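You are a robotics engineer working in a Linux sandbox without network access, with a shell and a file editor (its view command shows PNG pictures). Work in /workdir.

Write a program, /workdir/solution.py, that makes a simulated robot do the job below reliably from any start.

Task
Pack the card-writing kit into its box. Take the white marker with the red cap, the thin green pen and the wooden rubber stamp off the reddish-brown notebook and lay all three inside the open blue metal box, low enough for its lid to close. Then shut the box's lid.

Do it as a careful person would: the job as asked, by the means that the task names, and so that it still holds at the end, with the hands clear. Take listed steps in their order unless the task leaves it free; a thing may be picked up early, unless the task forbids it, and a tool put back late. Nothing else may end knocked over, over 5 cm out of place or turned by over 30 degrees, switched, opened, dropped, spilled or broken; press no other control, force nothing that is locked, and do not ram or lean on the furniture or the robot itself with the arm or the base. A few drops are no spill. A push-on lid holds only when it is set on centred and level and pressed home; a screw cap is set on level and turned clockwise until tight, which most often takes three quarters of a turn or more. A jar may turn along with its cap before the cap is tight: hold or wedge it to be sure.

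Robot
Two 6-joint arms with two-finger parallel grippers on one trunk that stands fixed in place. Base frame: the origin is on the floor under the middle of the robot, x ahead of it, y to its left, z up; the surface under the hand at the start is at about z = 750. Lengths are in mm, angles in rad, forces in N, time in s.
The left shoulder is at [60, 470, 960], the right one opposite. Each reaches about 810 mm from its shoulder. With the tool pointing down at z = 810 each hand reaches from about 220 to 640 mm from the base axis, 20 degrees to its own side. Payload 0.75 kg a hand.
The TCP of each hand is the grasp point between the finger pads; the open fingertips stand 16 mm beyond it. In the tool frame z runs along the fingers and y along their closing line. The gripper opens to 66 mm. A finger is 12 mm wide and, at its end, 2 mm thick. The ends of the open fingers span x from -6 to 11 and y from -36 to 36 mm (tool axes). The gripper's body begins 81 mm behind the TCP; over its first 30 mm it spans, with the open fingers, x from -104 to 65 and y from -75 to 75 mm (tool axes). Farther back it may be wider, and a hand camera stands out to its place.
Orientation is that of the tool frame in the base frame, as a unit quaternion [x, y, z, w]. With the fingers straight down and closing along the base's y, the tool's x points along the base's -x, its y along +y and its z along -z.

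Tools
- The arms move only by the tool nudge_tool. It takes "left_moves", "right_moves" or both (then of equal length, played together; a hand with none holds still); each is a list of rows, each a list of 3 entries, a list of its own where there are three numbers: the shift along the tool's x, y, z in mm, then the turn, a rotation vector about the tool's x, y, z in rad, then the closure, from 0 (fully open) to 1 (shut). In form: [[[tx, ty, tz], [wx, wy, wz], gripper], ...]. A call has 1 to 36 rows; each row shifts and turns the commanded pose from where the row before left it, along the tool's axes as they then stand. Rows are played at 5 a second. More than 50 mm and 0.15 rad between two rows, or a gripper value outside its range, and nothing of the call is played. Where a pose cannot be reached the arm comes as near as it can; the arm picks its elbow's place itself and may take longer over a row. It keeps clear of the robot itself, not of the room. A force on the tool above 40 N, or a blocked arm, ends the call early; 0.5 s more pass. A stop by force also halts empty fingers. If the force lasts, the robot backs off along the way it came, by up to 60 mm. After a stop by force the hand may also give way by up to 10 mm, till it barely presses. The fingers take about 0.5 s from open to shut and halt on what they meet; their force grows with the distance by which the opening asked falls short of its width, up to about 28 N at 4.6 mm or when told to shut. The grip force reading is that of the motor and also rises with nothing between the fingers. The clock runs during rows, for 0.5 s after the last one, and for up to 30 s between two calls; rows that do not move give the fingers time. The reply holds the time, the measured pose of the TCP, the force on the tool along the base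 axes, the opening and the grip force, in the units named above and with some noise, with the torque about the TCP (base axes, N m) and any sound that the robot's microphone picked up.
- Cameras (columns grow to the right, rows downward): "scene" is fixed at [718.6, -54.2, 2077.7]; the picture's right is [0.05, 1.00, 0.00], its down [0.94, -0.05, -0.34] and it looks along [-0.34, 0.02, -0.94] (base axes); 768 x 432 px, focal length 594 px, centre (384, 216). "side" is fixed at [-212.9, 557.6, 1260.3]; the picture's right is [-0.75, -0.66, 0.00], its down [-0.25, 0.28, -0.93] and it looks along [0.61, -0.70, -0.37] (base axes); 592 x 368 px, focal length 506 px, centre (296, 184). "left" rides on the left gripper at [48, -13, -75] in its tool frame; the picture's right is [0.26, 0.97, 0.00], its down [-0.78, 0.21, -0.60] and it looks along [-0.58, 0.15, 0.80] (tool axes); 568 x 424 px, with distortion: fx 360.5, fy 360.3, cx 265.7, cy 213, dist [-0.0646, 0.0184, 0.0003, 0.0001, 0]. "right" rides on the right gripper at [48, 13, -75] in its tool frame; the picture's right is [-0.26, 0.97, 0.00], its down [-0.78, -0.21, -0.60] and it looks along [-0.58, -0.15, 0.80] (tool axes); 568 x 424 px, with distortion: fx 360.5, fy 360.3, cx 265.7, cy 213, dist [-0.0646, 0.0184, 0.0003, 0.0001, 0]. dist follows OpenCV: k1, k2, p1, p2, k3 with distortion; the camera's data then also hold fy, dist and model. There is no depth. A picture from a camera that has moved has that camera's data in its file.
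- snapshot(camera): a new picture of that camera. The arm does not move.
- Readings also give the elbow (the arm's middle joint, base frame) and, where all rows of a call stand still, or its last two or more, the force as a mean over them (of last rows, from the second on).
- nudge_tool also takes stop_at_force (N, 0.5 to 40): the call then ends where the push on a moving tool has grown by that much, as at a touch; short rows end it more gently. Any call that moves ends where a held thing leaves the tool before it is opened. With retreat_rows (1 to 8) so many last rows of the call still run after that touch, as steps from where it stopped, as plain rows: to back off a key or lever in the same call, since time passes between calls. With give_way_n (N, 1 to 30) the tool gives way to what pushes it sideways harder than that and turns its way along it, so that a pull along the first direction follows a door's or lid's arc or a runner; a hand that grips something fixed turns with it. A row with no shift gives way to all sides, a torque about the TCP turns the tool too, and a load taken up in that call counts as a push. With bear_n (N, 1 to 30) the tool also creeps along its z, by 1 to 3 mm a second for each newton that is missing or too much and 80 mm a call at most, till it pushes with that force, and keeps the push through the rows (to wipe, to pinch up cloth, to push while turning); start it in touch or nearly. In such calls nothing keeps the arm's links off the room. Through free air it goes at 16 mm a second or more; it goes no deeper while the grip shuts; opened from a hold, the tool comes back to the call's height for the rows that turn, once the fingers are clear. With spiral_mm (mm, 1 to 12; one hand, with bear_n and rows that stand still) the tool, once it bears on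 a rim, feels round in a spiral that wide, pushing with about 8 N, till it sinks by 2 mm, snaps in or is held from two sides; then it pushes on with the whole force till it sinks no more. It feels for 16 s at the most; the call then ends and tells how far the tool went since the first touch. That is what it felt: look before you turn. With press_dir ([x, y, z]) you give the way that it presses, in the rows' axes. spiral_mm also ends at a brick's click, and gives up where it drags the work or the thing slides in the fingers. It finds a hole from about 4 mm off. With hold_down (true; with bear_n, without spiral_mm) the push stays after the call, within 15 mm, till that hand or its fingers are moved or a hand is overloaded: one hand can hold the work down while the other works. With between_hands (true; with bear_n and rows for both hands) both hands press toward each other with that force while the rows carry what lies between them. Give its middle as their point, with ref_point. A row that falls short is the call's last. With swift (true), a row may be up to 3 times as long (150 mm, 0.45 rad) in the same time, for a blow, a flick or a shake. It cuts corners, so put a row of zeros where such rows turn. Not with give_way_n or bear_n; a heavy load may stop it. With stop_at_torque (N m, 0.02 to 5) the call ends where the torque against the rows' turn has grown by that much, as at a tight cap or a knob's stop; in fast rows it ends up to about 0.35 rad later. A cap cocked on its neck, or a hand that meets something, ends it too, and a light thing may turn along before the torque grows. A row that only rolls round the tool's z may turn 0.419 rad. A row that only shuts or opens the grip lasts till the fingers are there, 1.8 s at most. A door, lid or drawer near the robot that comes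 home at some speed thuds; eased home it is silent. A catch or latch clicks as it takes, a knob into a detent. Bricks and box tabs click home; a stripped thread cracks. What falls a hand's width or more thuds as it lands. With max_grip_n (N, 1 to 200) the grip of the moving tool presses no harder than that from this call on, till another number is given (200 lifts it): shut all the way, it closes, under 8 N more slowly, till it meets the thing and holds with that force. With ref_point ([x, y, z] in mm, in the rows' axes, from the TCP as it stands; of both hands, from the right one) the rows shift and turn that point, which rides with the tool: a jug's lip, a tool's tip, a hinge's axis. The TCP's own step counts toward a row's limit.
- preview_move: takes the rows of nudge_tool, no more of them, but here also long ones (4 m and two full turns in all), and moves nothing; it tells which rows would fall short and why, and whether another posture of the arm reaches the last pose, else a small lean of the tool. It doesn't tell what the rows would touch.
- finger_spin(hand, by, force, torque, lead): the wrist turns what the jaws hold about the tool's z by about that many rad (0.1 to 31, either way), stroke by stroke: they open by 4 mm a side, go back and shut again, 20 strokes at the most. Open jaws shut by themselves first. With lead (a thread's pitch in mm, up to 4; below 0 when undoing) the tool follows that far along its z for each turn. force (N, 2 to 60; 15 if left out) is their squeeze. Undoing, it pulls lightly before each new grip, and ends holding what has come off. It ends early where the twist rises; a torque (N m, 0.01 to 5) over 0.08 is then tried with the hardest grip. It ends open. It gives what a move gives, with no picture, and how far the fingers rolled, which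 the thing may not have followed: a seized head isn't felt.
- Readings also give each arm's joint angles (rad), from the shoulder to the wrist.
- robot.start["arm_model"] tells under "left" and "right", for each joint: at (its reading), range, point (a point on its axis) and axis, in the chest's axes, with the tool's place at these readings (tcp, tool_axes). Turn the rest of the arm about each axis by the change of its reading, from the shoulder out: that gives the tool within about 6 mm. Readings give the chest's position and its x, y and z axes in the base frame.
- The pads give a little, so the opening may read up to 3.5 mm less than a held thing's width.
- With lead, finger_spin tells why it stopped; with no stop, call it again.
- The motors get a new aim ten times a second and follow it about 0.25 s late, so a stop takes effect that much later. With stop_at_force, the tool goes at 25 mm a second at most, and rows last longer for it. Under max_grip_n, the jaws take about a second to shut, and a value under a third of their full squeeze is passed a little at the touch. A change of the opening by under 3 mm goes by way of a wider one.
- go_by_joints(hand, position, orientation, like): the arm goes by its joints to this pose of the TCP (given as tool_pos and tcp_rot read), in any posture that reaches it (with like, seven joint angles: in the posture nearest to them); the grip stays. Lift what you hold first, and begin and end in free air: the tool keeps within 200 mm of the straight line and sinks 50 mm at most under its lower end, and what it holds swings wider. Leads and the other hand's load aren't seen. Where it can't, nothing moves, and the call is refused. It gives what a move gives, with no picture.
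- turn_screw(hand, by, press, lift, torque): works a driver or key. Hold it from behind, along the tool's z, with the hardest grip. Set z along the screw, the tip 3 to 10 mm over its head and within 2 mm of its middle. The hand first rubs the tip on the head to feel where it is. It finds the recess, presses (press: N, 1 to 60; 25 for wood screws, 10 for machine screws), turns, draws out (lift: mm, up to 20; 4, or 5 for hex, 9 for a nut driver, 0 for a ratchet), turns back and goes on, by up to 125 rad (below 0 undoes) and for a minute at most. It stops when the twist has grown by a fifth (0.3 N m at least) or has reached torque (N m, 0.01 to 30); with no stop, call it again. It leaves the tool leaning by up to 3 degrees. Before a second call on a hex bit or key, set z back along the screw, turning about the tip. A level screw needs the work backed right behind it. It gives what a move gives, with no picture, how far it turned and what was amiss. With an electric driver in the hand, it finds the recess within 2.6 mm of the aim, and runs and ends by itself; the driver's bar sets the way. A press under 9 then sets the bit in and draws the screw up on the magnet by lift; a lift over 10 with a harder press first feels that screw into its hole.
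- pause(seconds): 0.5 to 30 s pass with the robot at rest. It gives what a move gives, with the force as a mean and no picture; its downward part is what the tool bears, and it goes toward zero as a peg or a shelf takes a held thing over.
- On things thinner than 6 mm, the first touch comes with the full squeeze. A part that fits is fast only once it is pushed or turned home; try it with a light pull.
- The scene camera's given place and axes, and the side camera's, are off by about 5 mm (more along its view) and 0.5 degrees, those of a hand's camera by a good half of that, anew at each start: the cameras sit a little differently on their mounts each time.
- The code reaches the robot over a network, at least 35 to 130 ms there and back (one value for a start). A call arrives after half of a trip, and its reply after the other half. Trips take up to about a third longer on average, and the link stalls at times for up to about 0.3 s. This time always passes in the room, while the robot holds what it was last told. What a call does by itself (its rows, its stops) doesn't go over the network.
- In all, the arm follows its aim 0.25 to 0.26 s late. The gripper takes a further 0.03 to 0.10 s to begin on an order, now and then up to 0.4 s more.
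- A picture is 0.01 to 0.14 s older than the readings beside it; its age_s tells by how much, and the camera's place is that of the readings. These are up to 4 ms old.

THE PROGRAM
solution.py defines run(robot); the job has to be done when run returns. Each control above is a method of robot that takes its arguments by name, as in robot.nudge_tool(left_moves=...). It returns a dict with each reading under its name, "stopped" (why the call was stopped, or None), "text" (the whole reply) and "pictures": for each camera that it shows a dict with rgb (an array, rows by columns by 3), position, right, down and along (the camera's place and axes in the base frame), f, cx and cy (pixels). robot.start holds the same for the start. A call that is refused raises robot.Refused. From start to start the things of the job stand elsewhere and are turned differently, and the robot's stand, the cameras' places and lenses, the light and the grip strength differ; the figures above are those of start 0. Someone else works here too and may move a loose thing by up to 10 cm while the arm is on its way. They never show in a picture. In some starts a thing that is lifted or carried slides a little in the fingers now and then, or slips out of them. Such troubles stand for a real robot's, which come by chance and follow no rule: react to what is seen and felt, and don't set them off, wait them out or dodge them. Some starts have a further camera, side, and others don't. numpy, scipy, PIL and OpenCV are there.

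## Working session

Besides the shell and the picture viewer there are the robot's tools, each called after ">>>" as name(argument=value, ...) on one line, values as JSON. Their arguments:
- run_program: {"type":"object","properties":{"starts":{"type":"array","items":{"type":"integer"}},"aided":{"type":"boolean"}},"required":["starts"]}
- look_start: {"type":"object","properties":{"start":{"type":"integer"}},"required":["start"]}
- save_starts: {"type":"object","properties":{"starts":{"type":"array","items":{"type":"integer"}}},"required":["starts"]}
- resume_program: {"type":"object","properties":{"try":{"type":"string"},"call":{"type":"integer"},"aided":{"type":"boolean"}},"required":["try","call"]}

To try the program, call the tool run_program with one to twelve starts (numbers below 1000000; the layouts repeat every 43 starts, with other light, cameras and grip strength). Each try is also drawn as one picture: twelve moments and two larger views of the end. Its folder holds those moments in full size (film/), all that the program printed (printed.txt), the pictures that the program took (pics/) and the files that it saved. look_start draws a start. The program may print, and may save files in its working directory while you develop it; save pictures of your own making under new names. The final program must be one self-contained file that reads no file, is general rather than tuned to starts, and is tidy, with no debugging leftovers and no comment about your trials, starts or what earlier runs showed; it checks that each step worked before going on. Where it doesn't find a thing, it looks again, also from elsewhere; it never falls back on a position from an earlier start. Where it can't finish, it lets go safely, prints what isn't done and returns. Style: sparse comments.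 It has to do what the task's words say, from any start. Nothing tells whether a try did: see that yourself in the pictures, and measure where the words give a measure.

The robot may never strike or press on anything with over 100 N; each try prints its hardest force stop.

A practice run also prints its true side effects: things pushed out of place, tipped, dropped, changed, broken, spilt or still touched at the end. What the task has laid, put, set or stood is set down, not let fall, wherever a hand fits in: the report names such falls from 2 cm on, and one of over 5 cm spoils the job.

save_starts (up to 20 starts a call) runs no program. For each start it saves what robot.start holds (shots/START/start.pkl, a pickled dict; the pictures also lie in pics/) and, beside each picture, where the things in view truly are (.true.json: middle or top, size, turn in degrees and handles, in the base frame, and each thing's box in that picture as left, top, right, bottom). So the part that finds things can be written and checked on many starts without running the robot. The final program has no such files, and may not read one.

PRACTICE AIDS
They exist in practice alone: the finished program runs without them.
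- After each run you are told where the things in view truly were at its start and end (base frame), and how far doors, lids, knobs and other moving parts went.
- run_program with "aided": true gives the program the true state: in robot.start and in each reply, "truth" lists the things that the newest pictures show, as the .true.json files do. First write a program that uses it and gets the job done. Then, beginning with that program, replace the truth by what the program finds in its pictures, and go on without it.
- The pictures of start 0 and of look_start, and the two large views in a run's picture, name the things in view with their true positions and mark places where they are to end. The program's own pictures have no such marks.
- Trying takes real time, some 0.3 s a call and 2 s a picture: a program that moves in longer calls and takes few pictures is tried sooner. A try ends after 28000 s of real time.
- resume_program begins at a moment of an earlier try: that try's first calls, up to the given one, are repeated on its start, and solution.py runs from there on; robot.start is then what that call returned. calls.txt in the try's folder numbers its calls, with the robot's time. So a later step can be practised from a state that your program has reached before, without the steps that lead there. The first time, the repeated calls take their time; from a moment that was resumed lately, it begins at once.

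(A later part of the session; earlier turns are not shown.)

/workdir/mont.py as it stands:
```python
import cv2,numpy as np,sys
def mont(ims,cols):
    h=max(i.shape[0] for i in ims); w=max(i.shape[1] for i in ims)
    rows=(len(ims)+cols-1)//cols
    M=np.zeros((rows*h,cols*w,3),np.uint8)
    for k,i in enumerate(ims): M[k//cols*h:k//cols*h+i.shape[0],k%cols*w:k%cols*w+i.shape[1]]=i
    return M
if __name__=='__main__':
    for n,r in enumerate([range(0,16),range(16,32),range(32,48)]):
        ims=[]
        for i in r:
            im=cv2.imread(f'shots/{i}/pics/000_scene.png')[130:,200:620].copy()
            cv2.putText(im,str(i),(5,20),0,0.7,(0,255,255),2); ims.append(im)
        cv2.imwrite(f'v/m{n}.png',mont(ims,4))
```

View /workdir/v/a.png

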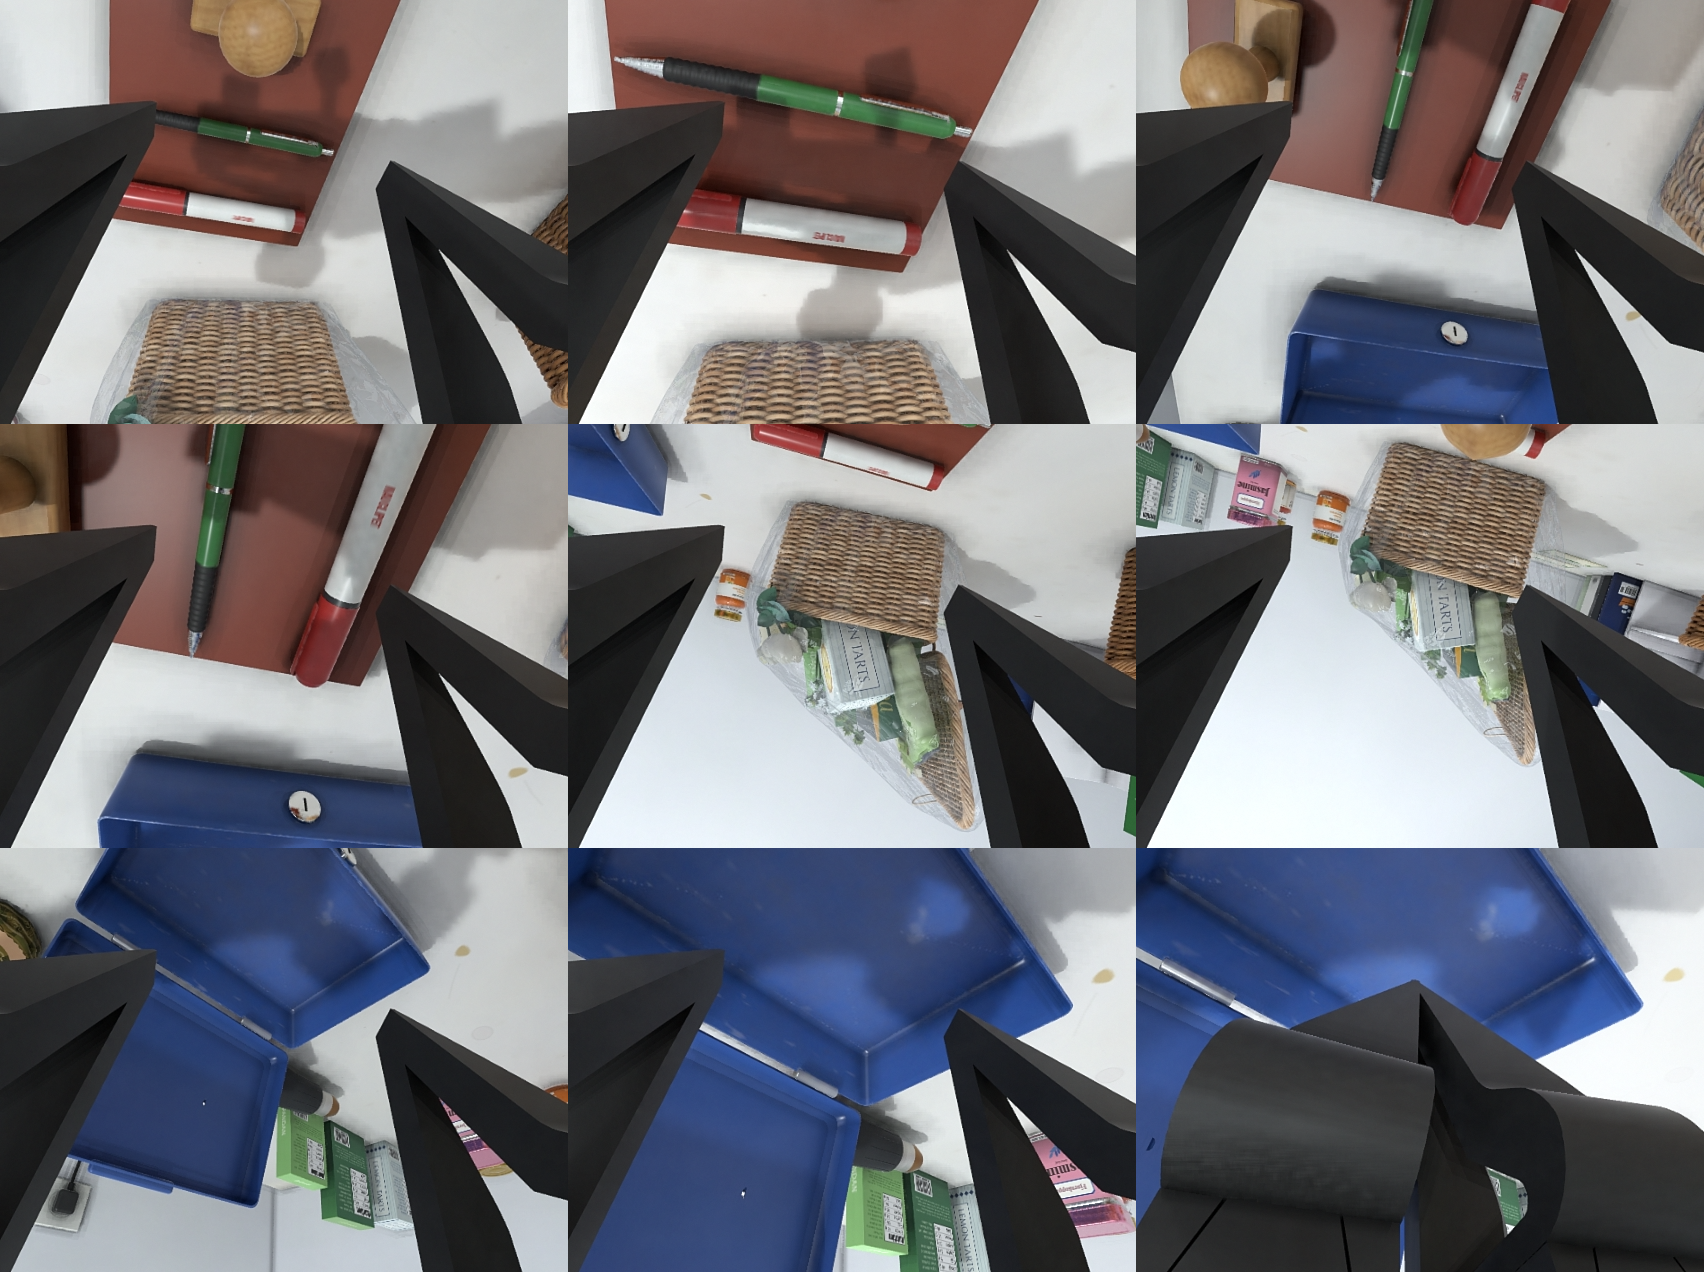

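View /workdir/v/b.png

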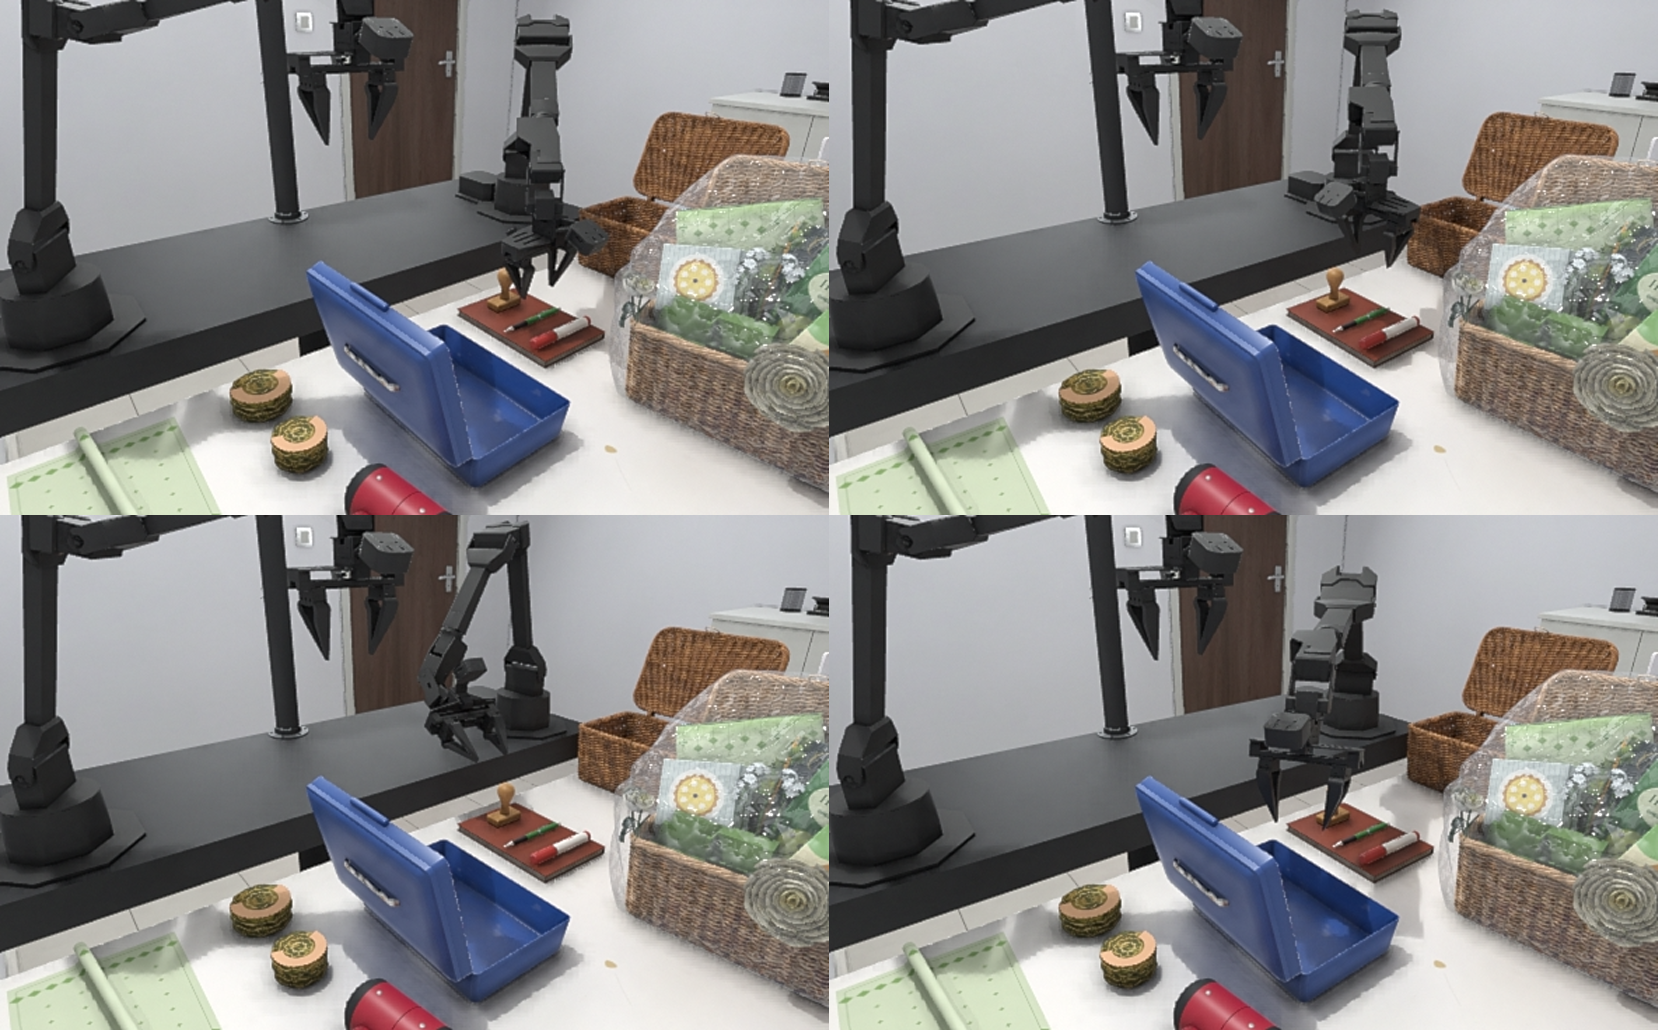

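```bash
cd /workdir; cat > dev.py <<'E'
import json,pickle,cv2,numpy as np
from scipy.spatial.transform import Rotation as Rot
from mont import mont
def load(i):
    s=pickle.load(open(f'shots/{i}/start.pkl','rb'))
    T={}
    for c in ['scene','left','right','side']:
        try:
            for t in json.load(open(f'shots/{i}/pics/000_{c}.true.json'))['things']: T.setdefault(t['name'],t)
        except FileNotFoundError: pass
    return s,T
def camR(c):
    R=np.array([c['right'],c['down'],c['along']],float).T
    u,_,v=np.linalg.svd(R); return u@v
def proj(c,P):
    Q=(np.asarray(P,float)-c['position'])@camR(c)
    x=Q[...,0]/Q[...,2];y=Q[...,1]/Q[...,2]
    if 'dist' in c:
        k=c['dist'];r2=x*x+y*y;d=1+k[0]*r2+k[1]*r2*r2
        x,y=x*d+2*k[2]*x*y+k[3]*(r2+2*x*x),y*d+k[2]*(r2+2*y*y)+2*k[3]*x*y
    return np.stack([c['f']*x+c['cx'],c.get('fy',c['f'])*y+c['cy']],-1)
def ray(c,uv):
    uv=np.asarray(uv,float).reshape(-1,1,2)
    K=np.array([[c['f'],0,c['cx']],[0,c.get('fy',c['f']),c['cy']],[0,0,1]])
    xy=cv2.undistortPoints(uv,K,np.array(c.get('dist',np.zeros(5)),float)).reshape(-1,2)
    return np.c_[xy,np.ones(len(xy))]@camR(c).T
def onz(c,uv,z):
    d=ray(c,uv); return c['position']+d*((z-c['position'][2])/d[:,2:])
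def rz(a): return Rot.from_euler('z',a,degrees=True).as_matrix()
def rx(a): return Rot.from_euler('x',a,degrees=True).as_matrix()
def boxedges(lo,hi):
    E=[]
    for a in range(3):
        b,c=(a+1)%3,(a+2)%3
        for u in(lo,hi):
            for v in(lo,hi):
                p=np.zeros(3);p[b]=u[b];p[c]=v[c];q=p.copy();p[a]=lo[a];q[a]=hi[a];E.append([p,q])
    return np.array(E)
def draw(im,c,E,col,s=1):
    for e in E:
        P=np.linspace(e[0],e[1],20); P=P[((P-c['position'])@np.array(c['along']))>5]
        if len(P)<2: continue
        uv=(proj(c,P)+0.0)*s-0.5
        uv=uv[(np.abs(uv)<5000).all(1)]
        cv2.polylines(im,[(uv*16).astype(np.int32)],False,col,1,cv2.LINE_AA,4)
def big(c,s): return cv2.resize(c['rgb'][...,::-1].copy(),None,fx=s,fy=s,interpolation=cv2.INTER_CUBIC)
def crop(im,c,P,s,r):
    u,v=(proj(c,P)*s).astype(int); im=cv2.copyMakeBorder(im,r,r,r,r,cv2.BORDER_CONSTANT)
    u=np.clip(u,0,im.shape[1]-2*r);v=np.clip(v,0,im.shape[0]-2*r)
    return im[v:v+2*r,u:u+2*r]
E
cat > t1.py <<'E'
from dev import *
ims=[]
for i in [3,22,34,1,9,43]:
    s,T=load(i);c=s['pictures']['side'];S=3
    im=big(c,S);b=T['cash box'];l=T['cash box lid']
    ax=np.array(l['pivot'][:2])-b['centre'][:2]
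    R=rz(b['yaw']);o=np.array([*b['centre'][:2],750])
    draw(im,c,boxedges([-125,-84,0],[125,84,53])@R.T+o,(0,255,255),S)
    L=(boxedges([-125,-170,0],[125,-2,28])@rx(-105).T+[0,86,54])@R.T+o
    draw(im,c,L,(0,255,0),S)
    draw(im,c,boxedges([-300,-600,780],[160,600,833]),(0,0,255),S)
    ims.append(crop(im,c,o+[0,0,100],S,280))
cv2.imwrite('v/a.png',mont(ims,3))
E
python3 t1.py
```

```text
(no output)
```

View /workdir/v/a.png

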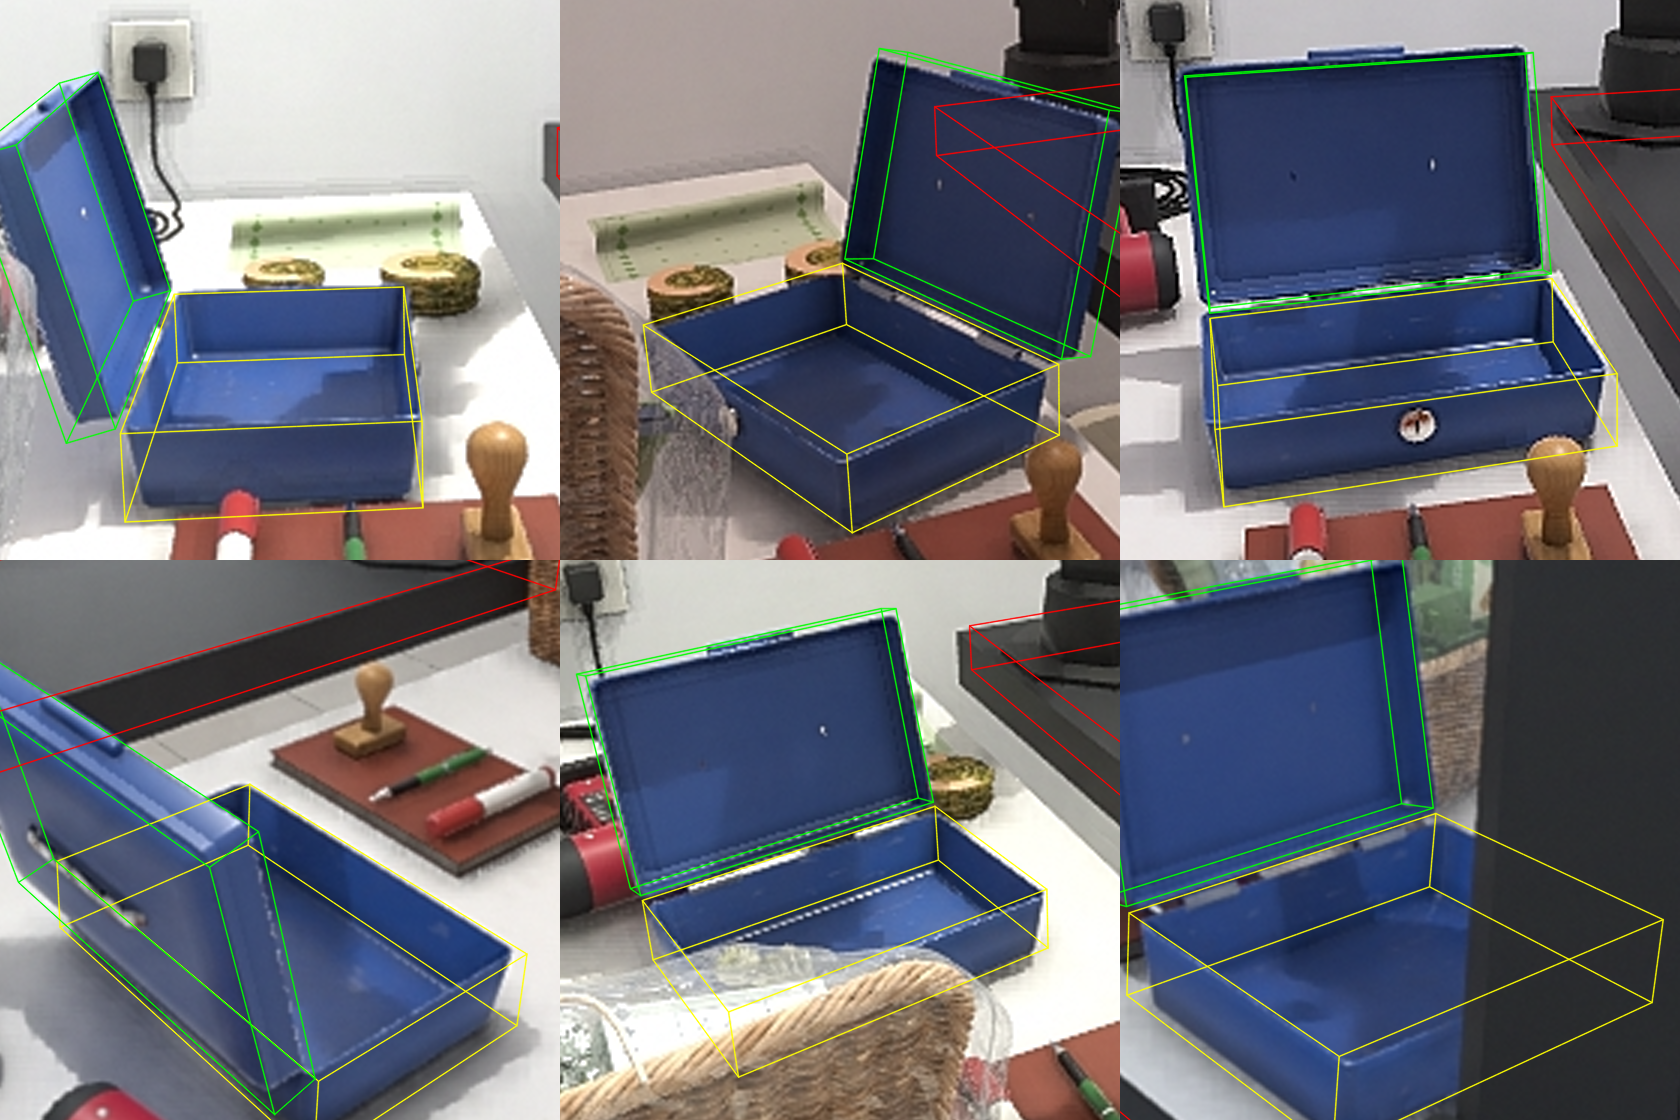

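```bash
cd /workdir; cat > t2.py <<'E'
from dev import *
ims=[]
def wire(im,c,T,S):
    b=T['cash box'];R=rz(b['yaw']);o=np.array([*b['centre'][:2],750])
    draw(im,c,boxedges([-123,-83,0],[123,83,53])@R.T+o,(0,255,255),S)
    draw(im,c,(boxedges([-123,-170,0],[123,-2,26])@rx(-105).T+[0,86,54])@R.T+o,(0,255,0),S)
    for n in['notebook','pen','marker pen','rubber stamp']:
        t=T[n];h=np.array(t['size'])/2
        draw(im,c,boxedges(-h,h)@rz(t['yaw']).T+t['centre'],(255,255,0),S)
if __name__=='__main__':
  L=pickle.load(open('runs/004_start1/log.pkl','rb'));s,T=load(1)
  cs=[r['pictures']['left'] for r in L if 'left' in r['pictures']]
  cs=[cs[k] for k in (0,1,2,3,4,7)]+[load(1)[0]['pictures']['right']]
  for c in cs:
    im=big(c,1);wire(im,c,T,1);ims.append(im)
  for i in(4,13):
    s,T=load(i);c=s['pictures']['left'];im=big(c,1);wire(im,c,T,1);ims.append(im)
  cv2.imwrite('v/a.png',mont(ims,3))
E
python3 t2.py
```

```text
(no output)
```

View /workdir/v/a.png

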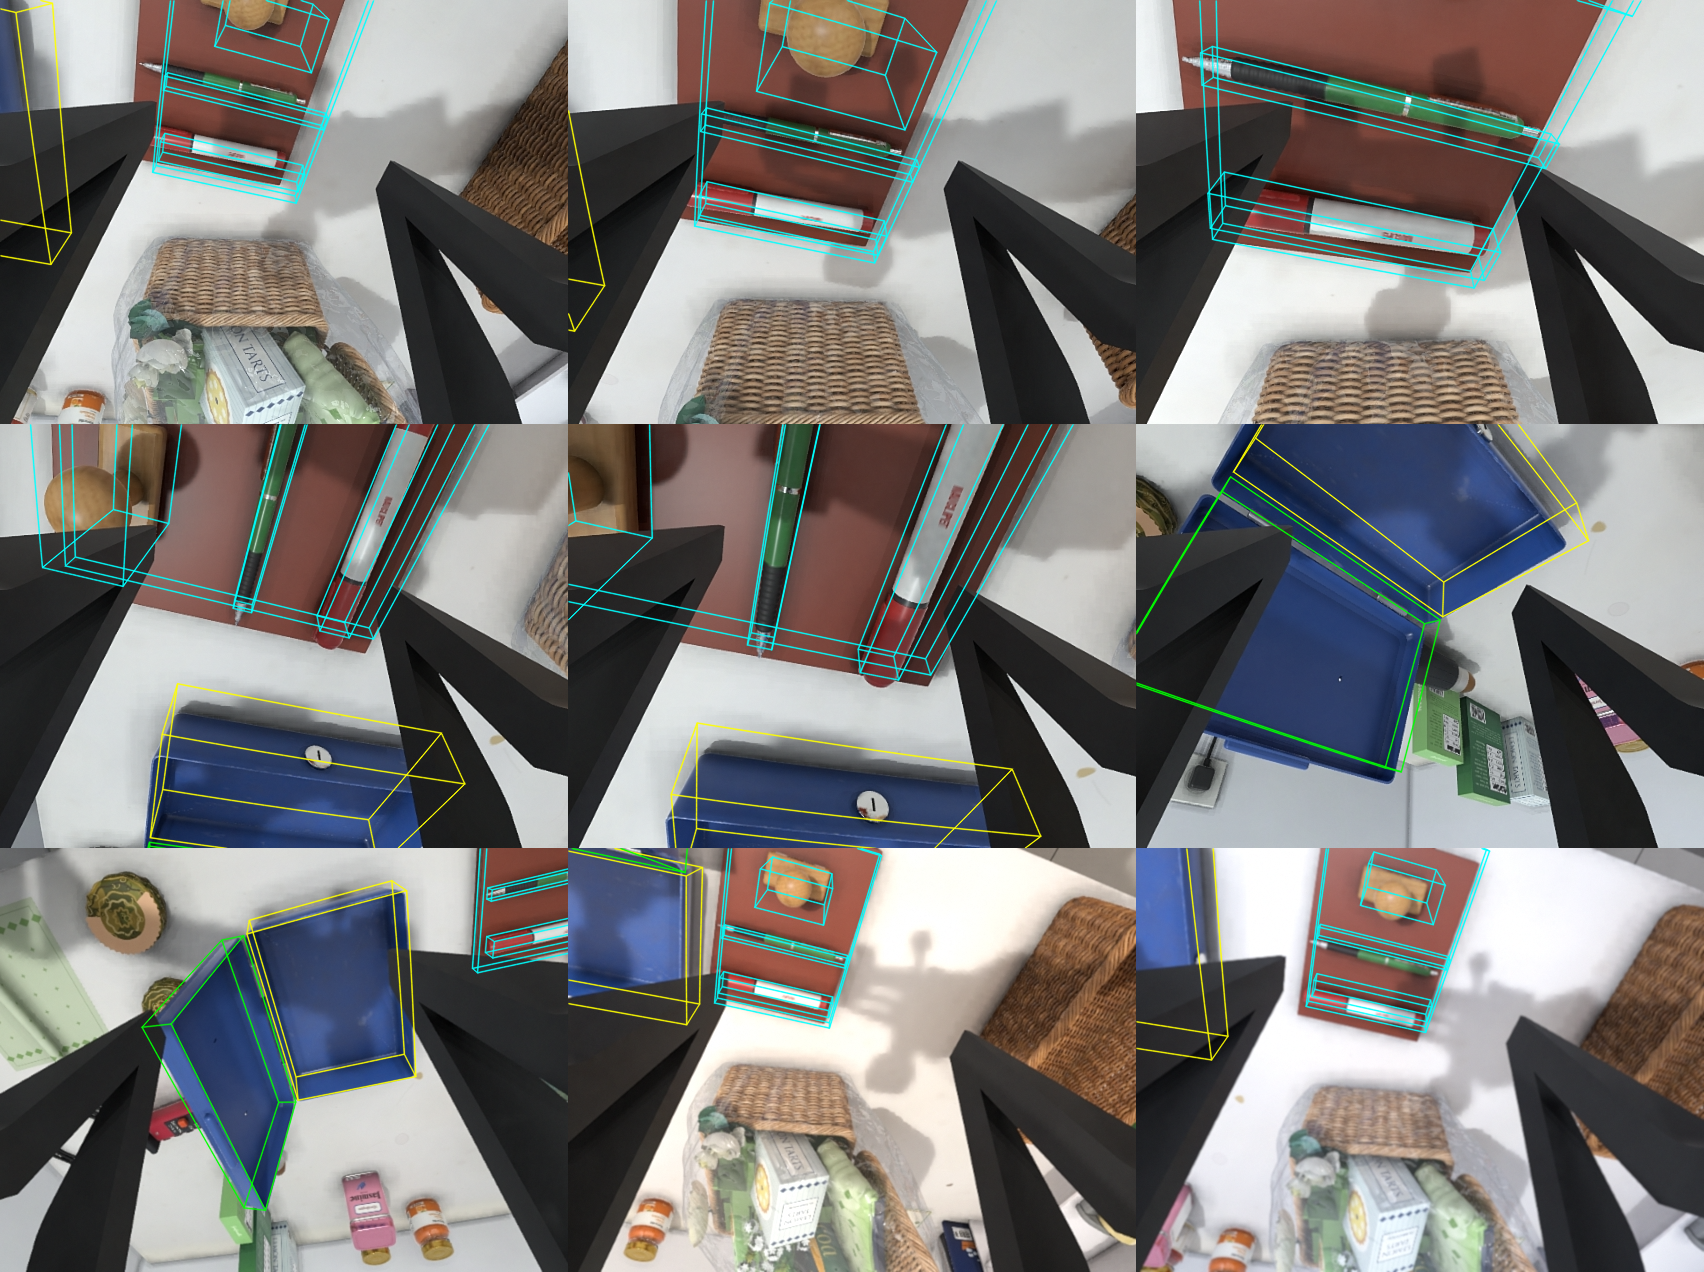

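```bash
cd /workdir; cat > t3.py <<'E'
from dev import *
def chroma(rgb):
    f=np.log(cv2.GaussianBlur(rgb.astype(np.float32),(0,0),0.7)+8)
    a=f[...,0]-f[...,1];b=f[...,2]-f[...,1]
    v=rgb.max(2)
    m=(np.abs(a)<.2)&(np.abs(b)<.2)&(v>110)&(v<245)
    return a,b,np.median(a[m]),np.median(b[m]),v
W=[]
H={k:np.zeros((300,400)) for k in['scene','left','right']}
for i in range(60):
    s,T=load(i)
    for k in H:
        c=s['pictures'][k];a,b,wa,wb,v=chroma(c['rgb']);W.append([wa,wb,np.percentile(v,90)])
        m=np.zeros(a.shape,np.uint8)
        for n in['notebook','cash box']:
            t=T[n];h=np.array(t['size'])/2+[15,15,0]
            P=boxedges(-h,h+[0,0,40]).reshape(-1,3)@rz(t['yaw']).T+t['centre']
            cv2.fillConvexPoly(m,cv2.convexHull(proj(c,P).astype(np.int32)),1)
        m=m>0
        H[k]+=np.histogram2d(b[m]-wb,a[m]-wa,bins=(300,400),range=[[-1.5,1.5],[-1.5,2.5]])[0]
W=np.array(W);print(np.percentile(W,[0,5,50,95,100],axis=0))
ims=[]
for k in H:
    im=cv2.applyColorMap((np.log(H[k]+1)*25).clip(0,255).astype(np.uint8),cv2.COLORMAP_JET)
    im=cv2.resize(im,None,fx=2,fy=2,interpolation=0)
    for t in np.arange(-1.5,2.6,.5):
        x=int((t+1.5)*200);cv2.line(im,(x,0),(x,600),(255,255,255),1);cv2.putText(im,str(t),(x,12),0,.4,(255,255,255));cv2.line(im,(0,x),(800,x),(255,255,255),1);cv2.putText(im,str(t),(0,x),0,.4,(255,255,255))
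    ims.append(im)
cv2.imwrite('v/a.png',mont(ims[:2],2))
E
python3 t3.py
```

```text
[[-5.26022911e-02 -9.11822319e-02  1.66000000e+02]
 [-2.01351047e-02 -6.75106645e-02  1.85900000e+02]
 [ 2.58870125e-02 -2.27458477e-02  2.22000000e+02]
 [ 7.50613689e-02  2.11053252e-02  2.55000000e+02]
 [ 1.83566570e-01  7.63137341e-02  2.55000000e+02]]
```

View /workdir/v/a.png

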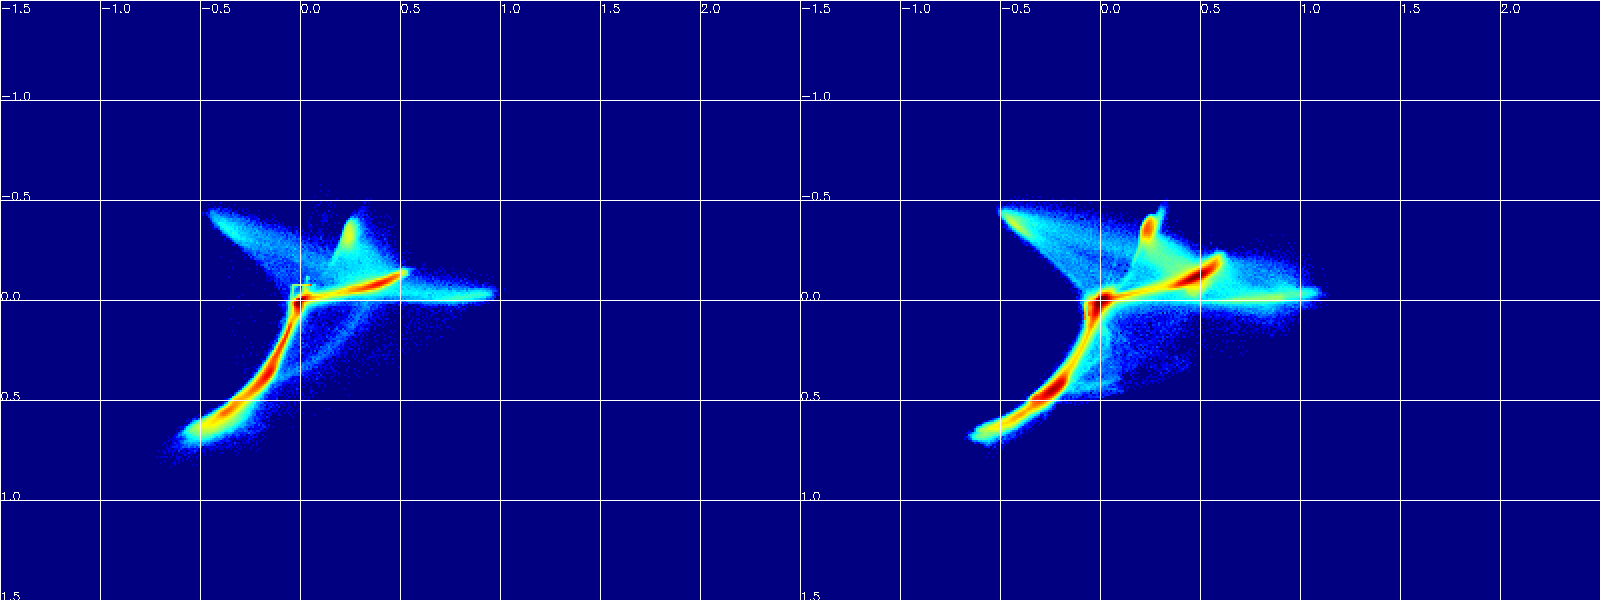

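```bash
cd /workdir; cat > study.py <<'E'
from dev import *
from scipy.spatial import ConvexHull
from scipy.ndimage import map_coordinates
def ramp(x,a,b): return np.clip((x-a)/(b-a),0,1)
def classes(rgb,white=None):
    g=cv2.GaussianBlur(rgb.astype(np.float32),(0,0),0.6)
    f=np.log(g+8);a=f[...,0]-f[...,1];b=f[...,2]-f[...,1];v=g.max(2)
    m=(np.abs(a-.03)<.2)&(np.abs(b)<.16)&(v>110)&(v<245)
    a=a-np.median(a[m]);b=b-np.median(b[m]);lev=np.percentile(v[m|(v>=245)],70)
    s=np.hypot(a,b);h=np.degrees(np.arctan2(b,a))
    band=lambda lo,hi,w:ramp(h,lo-w,lo+w)*ramp(h,hi+w,hi-w)
    C={}
    C['blue']=band(80,155,8)*ramp(s,.1,.25)
    C['book']=band(-30,-5,4)*ramp(s,.12,.28)
    C['dark']=ramp(s,.3,.18)*ramp(v/lev,.45,.33)
    return C
class Convex:
    def __init__(s,V):
        s.V=np.array(V,float);H=ConvexHull(s.V);s.eq=H.equations
        E=[]
        for i,t in enumerate(H.simplices):
            for k in range(3):
                j=H.neighbors[i,k]
                if j>i and s.eq[i,:3]@s.eq[j,:3]<0.99999: E.append([t[(k+1)%3],t[(k+2)%3],i,j])
        s.E=np.array(E)
    def contour(s,eye,step):
        f=s.eq[:,:3]@eye+s.eq[:,3]>0
        E=s.E[f[s.E[:,2]]!=f[s.E[:,3]]]
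        out=[]
        for i,j,_,_ in E:
            L=np.linalg.norm(s.V[i]-s.V[j]);n=int(round(L/step))
            for t in (np.arange(n)+.5)/max(n,1): out.append([i,j,t])
        return np.array(out).reshape(-1,3)
    def hit(s,eye,D):
        num=-(s.eq[:,:3]@eye+s.eq[:,3]);den=D@s.eq[:,:3].T
        t=num/np.where(np.abs(den)<1e-9,1e-9,den)
        a=np.where(den<0,t,-1e9).max(1);b=np.where(den>=0,t,1e9).min(1)
        return np.where((a<b)&(b>0),a,np.inf)
def rrect(a,b,r,z,cy=0):
    P=[]
    for k,(sx,sy) in enumerate([(1,1),(-1,1),(-1,-1),(1,-1)]):
        for t in np.radians([0,45,90])+k*np.pi/2:
            P.append([sx*(a-r)+r*np.cos(t),cy+sy*(b-r)+r*np.sin(t),z])
    return P
G0=np.array([123,83,120,80,53,8, 123,83,-86,0,20,27,6,8.])
def boxverts(G):
    a,b,a0,b0,h,r,la,lb,lc,l0,l1,l2,bev,lr=G
    body=np.array(rrect(a,b,r,h)+rrect(a0,b0,r,0))
    lid=np.array(rrect(la,lb,lr,l0,lc)+rrect(la,lb,lr,l1,lc)+rrect(la-bev,lb-bev,lr,l2,lc))@rx(-105).T+[0,86,54]
    return [body,lid]
def measure(c,C,key,uv,nrm,rng,blockers=True):
    t=np.arange(-rng-5,rng+5.1,1.)
    Q=uv[:,None]+nrm[:,None]*t[None,:,None]-0.5
    H,W=C[key].shape
    ins=(Q[...,0]>0)&(Q[...,0]<W-1)&(Q[...,1]>0)&(Q[...,1]<H-1)
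    smp=lambda M:cv2.remap(M,Q[...,0].astype(np.float32),Q[...,1].astype(np.float32),cv2.INTER_LINEAR)
    f=smp(C[key]);d=smp(C['dark']);col=smp(c['rgb'].astype(np.float32))
    n=len(t);I=np.arange(5,n-5)
    cs=np.cumsum(np.c_[np.zeros(len(f)),f],1);cd=np.cumsum(np.c_[np.zeros(len(f)),d],1)
    sc=(cs[:,I-1]-cs[:,I-5])/4-(cs[:,I+6]-cs[:,I+2])/4-(cd[:,I+6]-cd[:,I+2])/4
    sc=np.where(ins[:,I-5]&ins[:,I+5],sc,-1)+0.1*(f[:,I-1]-f[:,I+1])-0.1*np.abs(t[I])/rng
    k=I[sc.argmax(1)];ok=sc.max(1)>.65;r=np.arange(len(f))
    ci=col[r,k-4]+col[r,k-3];co=col[r,k+4]+col[r,k+3];ci/=2;co/=2
    w=np.stack([((col[r,k+j]-co)*(ci-co)).sum(1)/(((ci-co)**2).sum(1)+1e-6) for j in range(-2,3)],1)
    return t[k]-2.5+np.clip(w,-.2,1.2).sum(1),ok
def moved(c,x):
    c=dict(c);R=Rot.from_rotvec(x[3:6]).as_matrix()
    o=c.get('pivot',c['position']);c['position']=o+R@(c['position']-o)+x[:3]
    for k in('right','down','along'):c[k]=R@c[k]
    return c
def solids(T,G):
    b=T['cash box'];R=rz(b['yaw']);o=np.array([*b['centre'][:2],750])
    out=[(v@R.T+o,'blue') for v in boxverts(G)]
    t=T['notebook'];h=np.array(t['size'])/2
    out.append((np.unique(boxedges(-h,h).reshape(-1,3),axis=0)@rz(t['yaw']).T+t['centre'],'book'))
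    return out
def fitview(c,T,G,sig,rngs=(25,25,12,12,6,4,4),x=None,withG=False):
    C=classes(c['rgb']);x=np.zeros(6) if x is None else x
    S=solids(T,G);P=[Convex(v) for v,_ in S]
    for rng in rngs:
        cc=moved(c,x);eye=cc['position'];obs=[]
        for n,(p,(_,key)) in enumerate(zip(P,S)):
            k=p.contour(eye,6);i,j,t=k[:,0].astype(int),k[:,1].astype(int),k[:,2:]
            X=p.V[i]*(1-t)+p.V[j]*t;D=p.V[j]-p.V[i]
            ok=(X-eye)@cc['along']>0.5*np.linalg.norm(X-eye,axis=1)
            for m,q in enumerate(P):
                if m!=n: h=q.hit(eye,X-eye); ok&=~(h<(1e8 if S[m][1]==key else 1))
            i,j,t,X,D=i[ok],j[ok],t[ok],X[ok],D[ok]
            if not len(X):continue
            uv=proj(cc,X);tg=proj(cc,X+D*1e-3)-uv;nr=np.c_[tg[:,1],-tg[:,0]];nr/=np.linalg.norm(nr,axis=1)[:,None]
            nr*=-np.sign(((proj(cc,X+(p.V.mean(0)-X)*.01)-uv)*nr).sum(1))[:,None]
            e,ok=measure(c,C,key,uv,nr,rng)
            obs.append((n,i[ok],j[ok],t[ok],(uv+nr*e[:,None])[ok],nr[ok]))
        def res(x,G=None):
            SS=S if G is None else solids(T,G);cc=moved(c,x)
            return np.concatenate([((proj(cc,SS[n][0][i]*(1-t)+SS[n][0][j]*t)-uv)*nr).sum(1) for n,i,j,t,uv,nr in obs]+[np.zeros(0)])
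        for it in range(3):
            r=res(x);J=np.stack([(res(x+d)-r)/d.sum() for d in np.diag([.1]*3+[1e-4]*3)],1)
            sc=max(.7,rng/5);w=1/(1+(r/sc)**2)/sc**2/4
            A=J.T@(J*w[:,None])+np.diag(1/sig**2)
            x=x-np.linalg.solve(A,J.T@(w*r)+x/sig**2)
    r=res(x)
    out=dict(x=x,sd=np.sqrt(np.diag(np.linalg.inv(A))),n=len(r),rms=np.median(np.abs(r)) if len(r) else 0,obs=obs)
    if withG:
        JG=np.stack([(res(x,G+d)-r)/.1 for d in np.eye(len(G))*.1],1)
        B=JG.T@(J*w[:,None]);out['H']=JG.T@(JG*w[:,None])-B@np.linalg.solve(A,B.T);out['g']=JG.T@(w*r)
    return out
SIGF=np.array([5,5,8,.009,.009,.009]);SIGH=np.array([10,10,10,.06,.06,.06])
if __name__=='__main__':
    np.set_printoptions(precision=1,suppress=True,linewidth=200)
    G=G0.copy();X={}
    for it in range(3):
        H=np.eye(len(G))/25;g=(G-G0)/25;R=[]
        for i in range(0,50):
            s,T=load(i)
            for k in('scene','side','right'):
                c=dict(s['pictures'][k])
                if k=='right':c['pivot']=np.array(s['right_tool_pos'])
                o=fitview(c,T,G,SIGH if k=='right' else SIGF,x=X.get((i,k)),withG=True,**({'rngs':(4,4)} if it else {'rngs':(10,6,4,4)} if k!='right' else {}))
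                X[i,k]=o['x'];R.append(o['rms'])
                if o['rms']<1:H+=o['H'];g+=o['g']
        G=G-np.linalg.solve(H,g);print(G,np.sqrt(np.diag(np.linalg.inv(H))),np.percentile(R,[10,50,90,100])*10)
    np.save('G.npy',G)
    for k in('scene','side','right'):
        x=np.array([v for (i,kk),v in X.items() if kk==k])*[1,1,1,57.3,57.3,57.3];print(k,x.mean(0),x.std(0))
E
time python3 study.py
```

```text
[123.4  82.8 118.5  78.6  53.2   7.1 122.8  82.5 -86.7  -0.9  19.5  24.6   4.7   7.4] [0.1 0.1 0.1 0.2 0.2 0.3 0.1 0.1 0.2 0.1 0.3 0.2 0.3 0.3] [ 2.1  3.7  5.6 19.5]
[123.6  82.8 117.6  77.9  53.3   6.6 122.7  82.3 -87.   -1.1  19.6  23.9   4.1   7. ] [0.1 0.1 0.1 0.2 0.2 0.3 0.1 0.1 0.2 0.1 0.3 0.2 0.4 0.3] [ 1.7  3.   4.9 17.2]
[123.6  82.8 117.   77.4  53.4   6.4 122.7  82.3 -87.1  -1.2  19.7  23.6   3.8   6.9] [0.1 0.1 0.1 0.2 0.2 0.2 0.1 0.1 0.2 0.1 0.2 0.2 0.4 0.3] [ 1.6  2.8  4.5 16.2]
scene [ 0.5 -0.3 -3.5  0.   0.1  0.1] [2.6 2.1 5.  0.3 0.3 0.3]
side [-0.9 -0.6  0.3 -0.  -0.   0. ] [2.7 3.3 3.7 0.2 0.2 0.2]
right [-0.9  0.1  1.3 -0.   0.  -0.4] [4.6 4.3 6.7 1.8 1.8 1.9]
real	1m19.754s
user	1m16.784s
sys	0m2.889s
```

```bash
cd /workdir; cat > exphead.py <<'E'
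import numpy as np, pickle, time
from scipy.spatial.transform import Rotation as Rot
LOG=[]
def pose(r,h):
    return np.array(r[h+'_tool_pos'],float), Rot.from_quat(r[h+'_tcp_rot']).as_matrix()
def down(yaw,tilt=0,taz=0):
    R=Rot.from_euler('z',yaw,degrees=True).as_matrix()@np.diag([-1.,1,-1])
    ax=np.array([np.sin(np.radians(taz)),-np.cos(np.radians(taz)),0])
    return Rot.from_rotvec(ax*np.radians(tilt)).as_matrix()@R
class X:
    def __init__(s,robot):
        s.robot=robot;s.cmd={h:pose(robot.start,h) for h in('left','right')};s.last=robot.start
    def go(s,h,p,R=None,g=0,step=30,**k):
        p0,R0=s.cmd[h]; p=np.array(p,float); R=R0 if R is None else R
        w=Rot.from_matrix(R0.T@R).as_rotvec()
        n=int(max(1,np.ceil(np.linalg.norm(p-p0)/step),np.ceil(np.linalg.norm(w)/0.12)))
        rows=[];Rc=R0
        for i in range(n):
            rows.append([list(Rc.T@(p-p0)/n),list(w/n),g]); Rc=Rc@Rot.from_rotvec(w/n).as_matrix()
        r=s.robot.nudge_tool(**{h+'_moves':rows},**k)
        s.cmd[h]=(p,R);s.last=r
        pm,Rm=pose(r,h)
        print('go',h,np.round(p,1),'t',r['time'],'err',np.round(pm-p,1),np.round(np.degrees(Rot.from_matrix(Rm@R.T).as_rotvec()),1),'F',r[h+'_force'],'w',r[h+'_grip_width'],r[h+'_gripper_force'],r['stopped'],[l for l in r['text'].split('\n') if not l.startswith(('left','right','chest','time'))])
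        return r
    def snap(s,c):
        r=s.robot.snapshot(camera=c); LOG.append((c,r['pictures'][c],{k:v for k,v in s.last.items() if k!='pictures'},r.get('truth')))
    def save(s): pickle.dump(LOG,open('log.pkl','wb'))
E
cat exphead.py > solution.py; cat >> solution.py <<'E'
def run(robot):
    x=X(robot);go=x.go;snap=x.snap
    T={t['name']:t for t in robot.start['truth']};b=np.array(T['cash box']['centre'])*[1,1,0]
    for h,s in(('right',1),('left',-1)):
        for d,yaw,tilt,taz in [((-130,-20,1070),0,0,0),((-100,-60,1030),40,0,0),((-60,-100,1040),90,0,0),((-60,-100,1080),90,0,0),((-60,-100,1040),90,0,0),((-130,20,1040),-20,15,60),((-130,-50,1030),30,20,30),((-70,-50,1030),30,20,30),((-130,-50,1030),30,20,30),((-30,-20,1030),0,25,60),((0,-60,1030),60,25,60),((-130,-20,1070),0,0,0)]:
            go(h,b+np.array(d)*[1,s,1],down(s*yaw,tilt,s*taz));snap(h)
        if h=='right': go(h,[260,-300,1080],down(0))
    for yaw in(0,-45,-90,-135,-180):
        go('left',[330,330,1000],down(yaw));snap('side');snap('scene')
    go('left',[330,330,1000],down(-180),g=1);snap('side')
    x.save()
E
```

```text
(no output)
```

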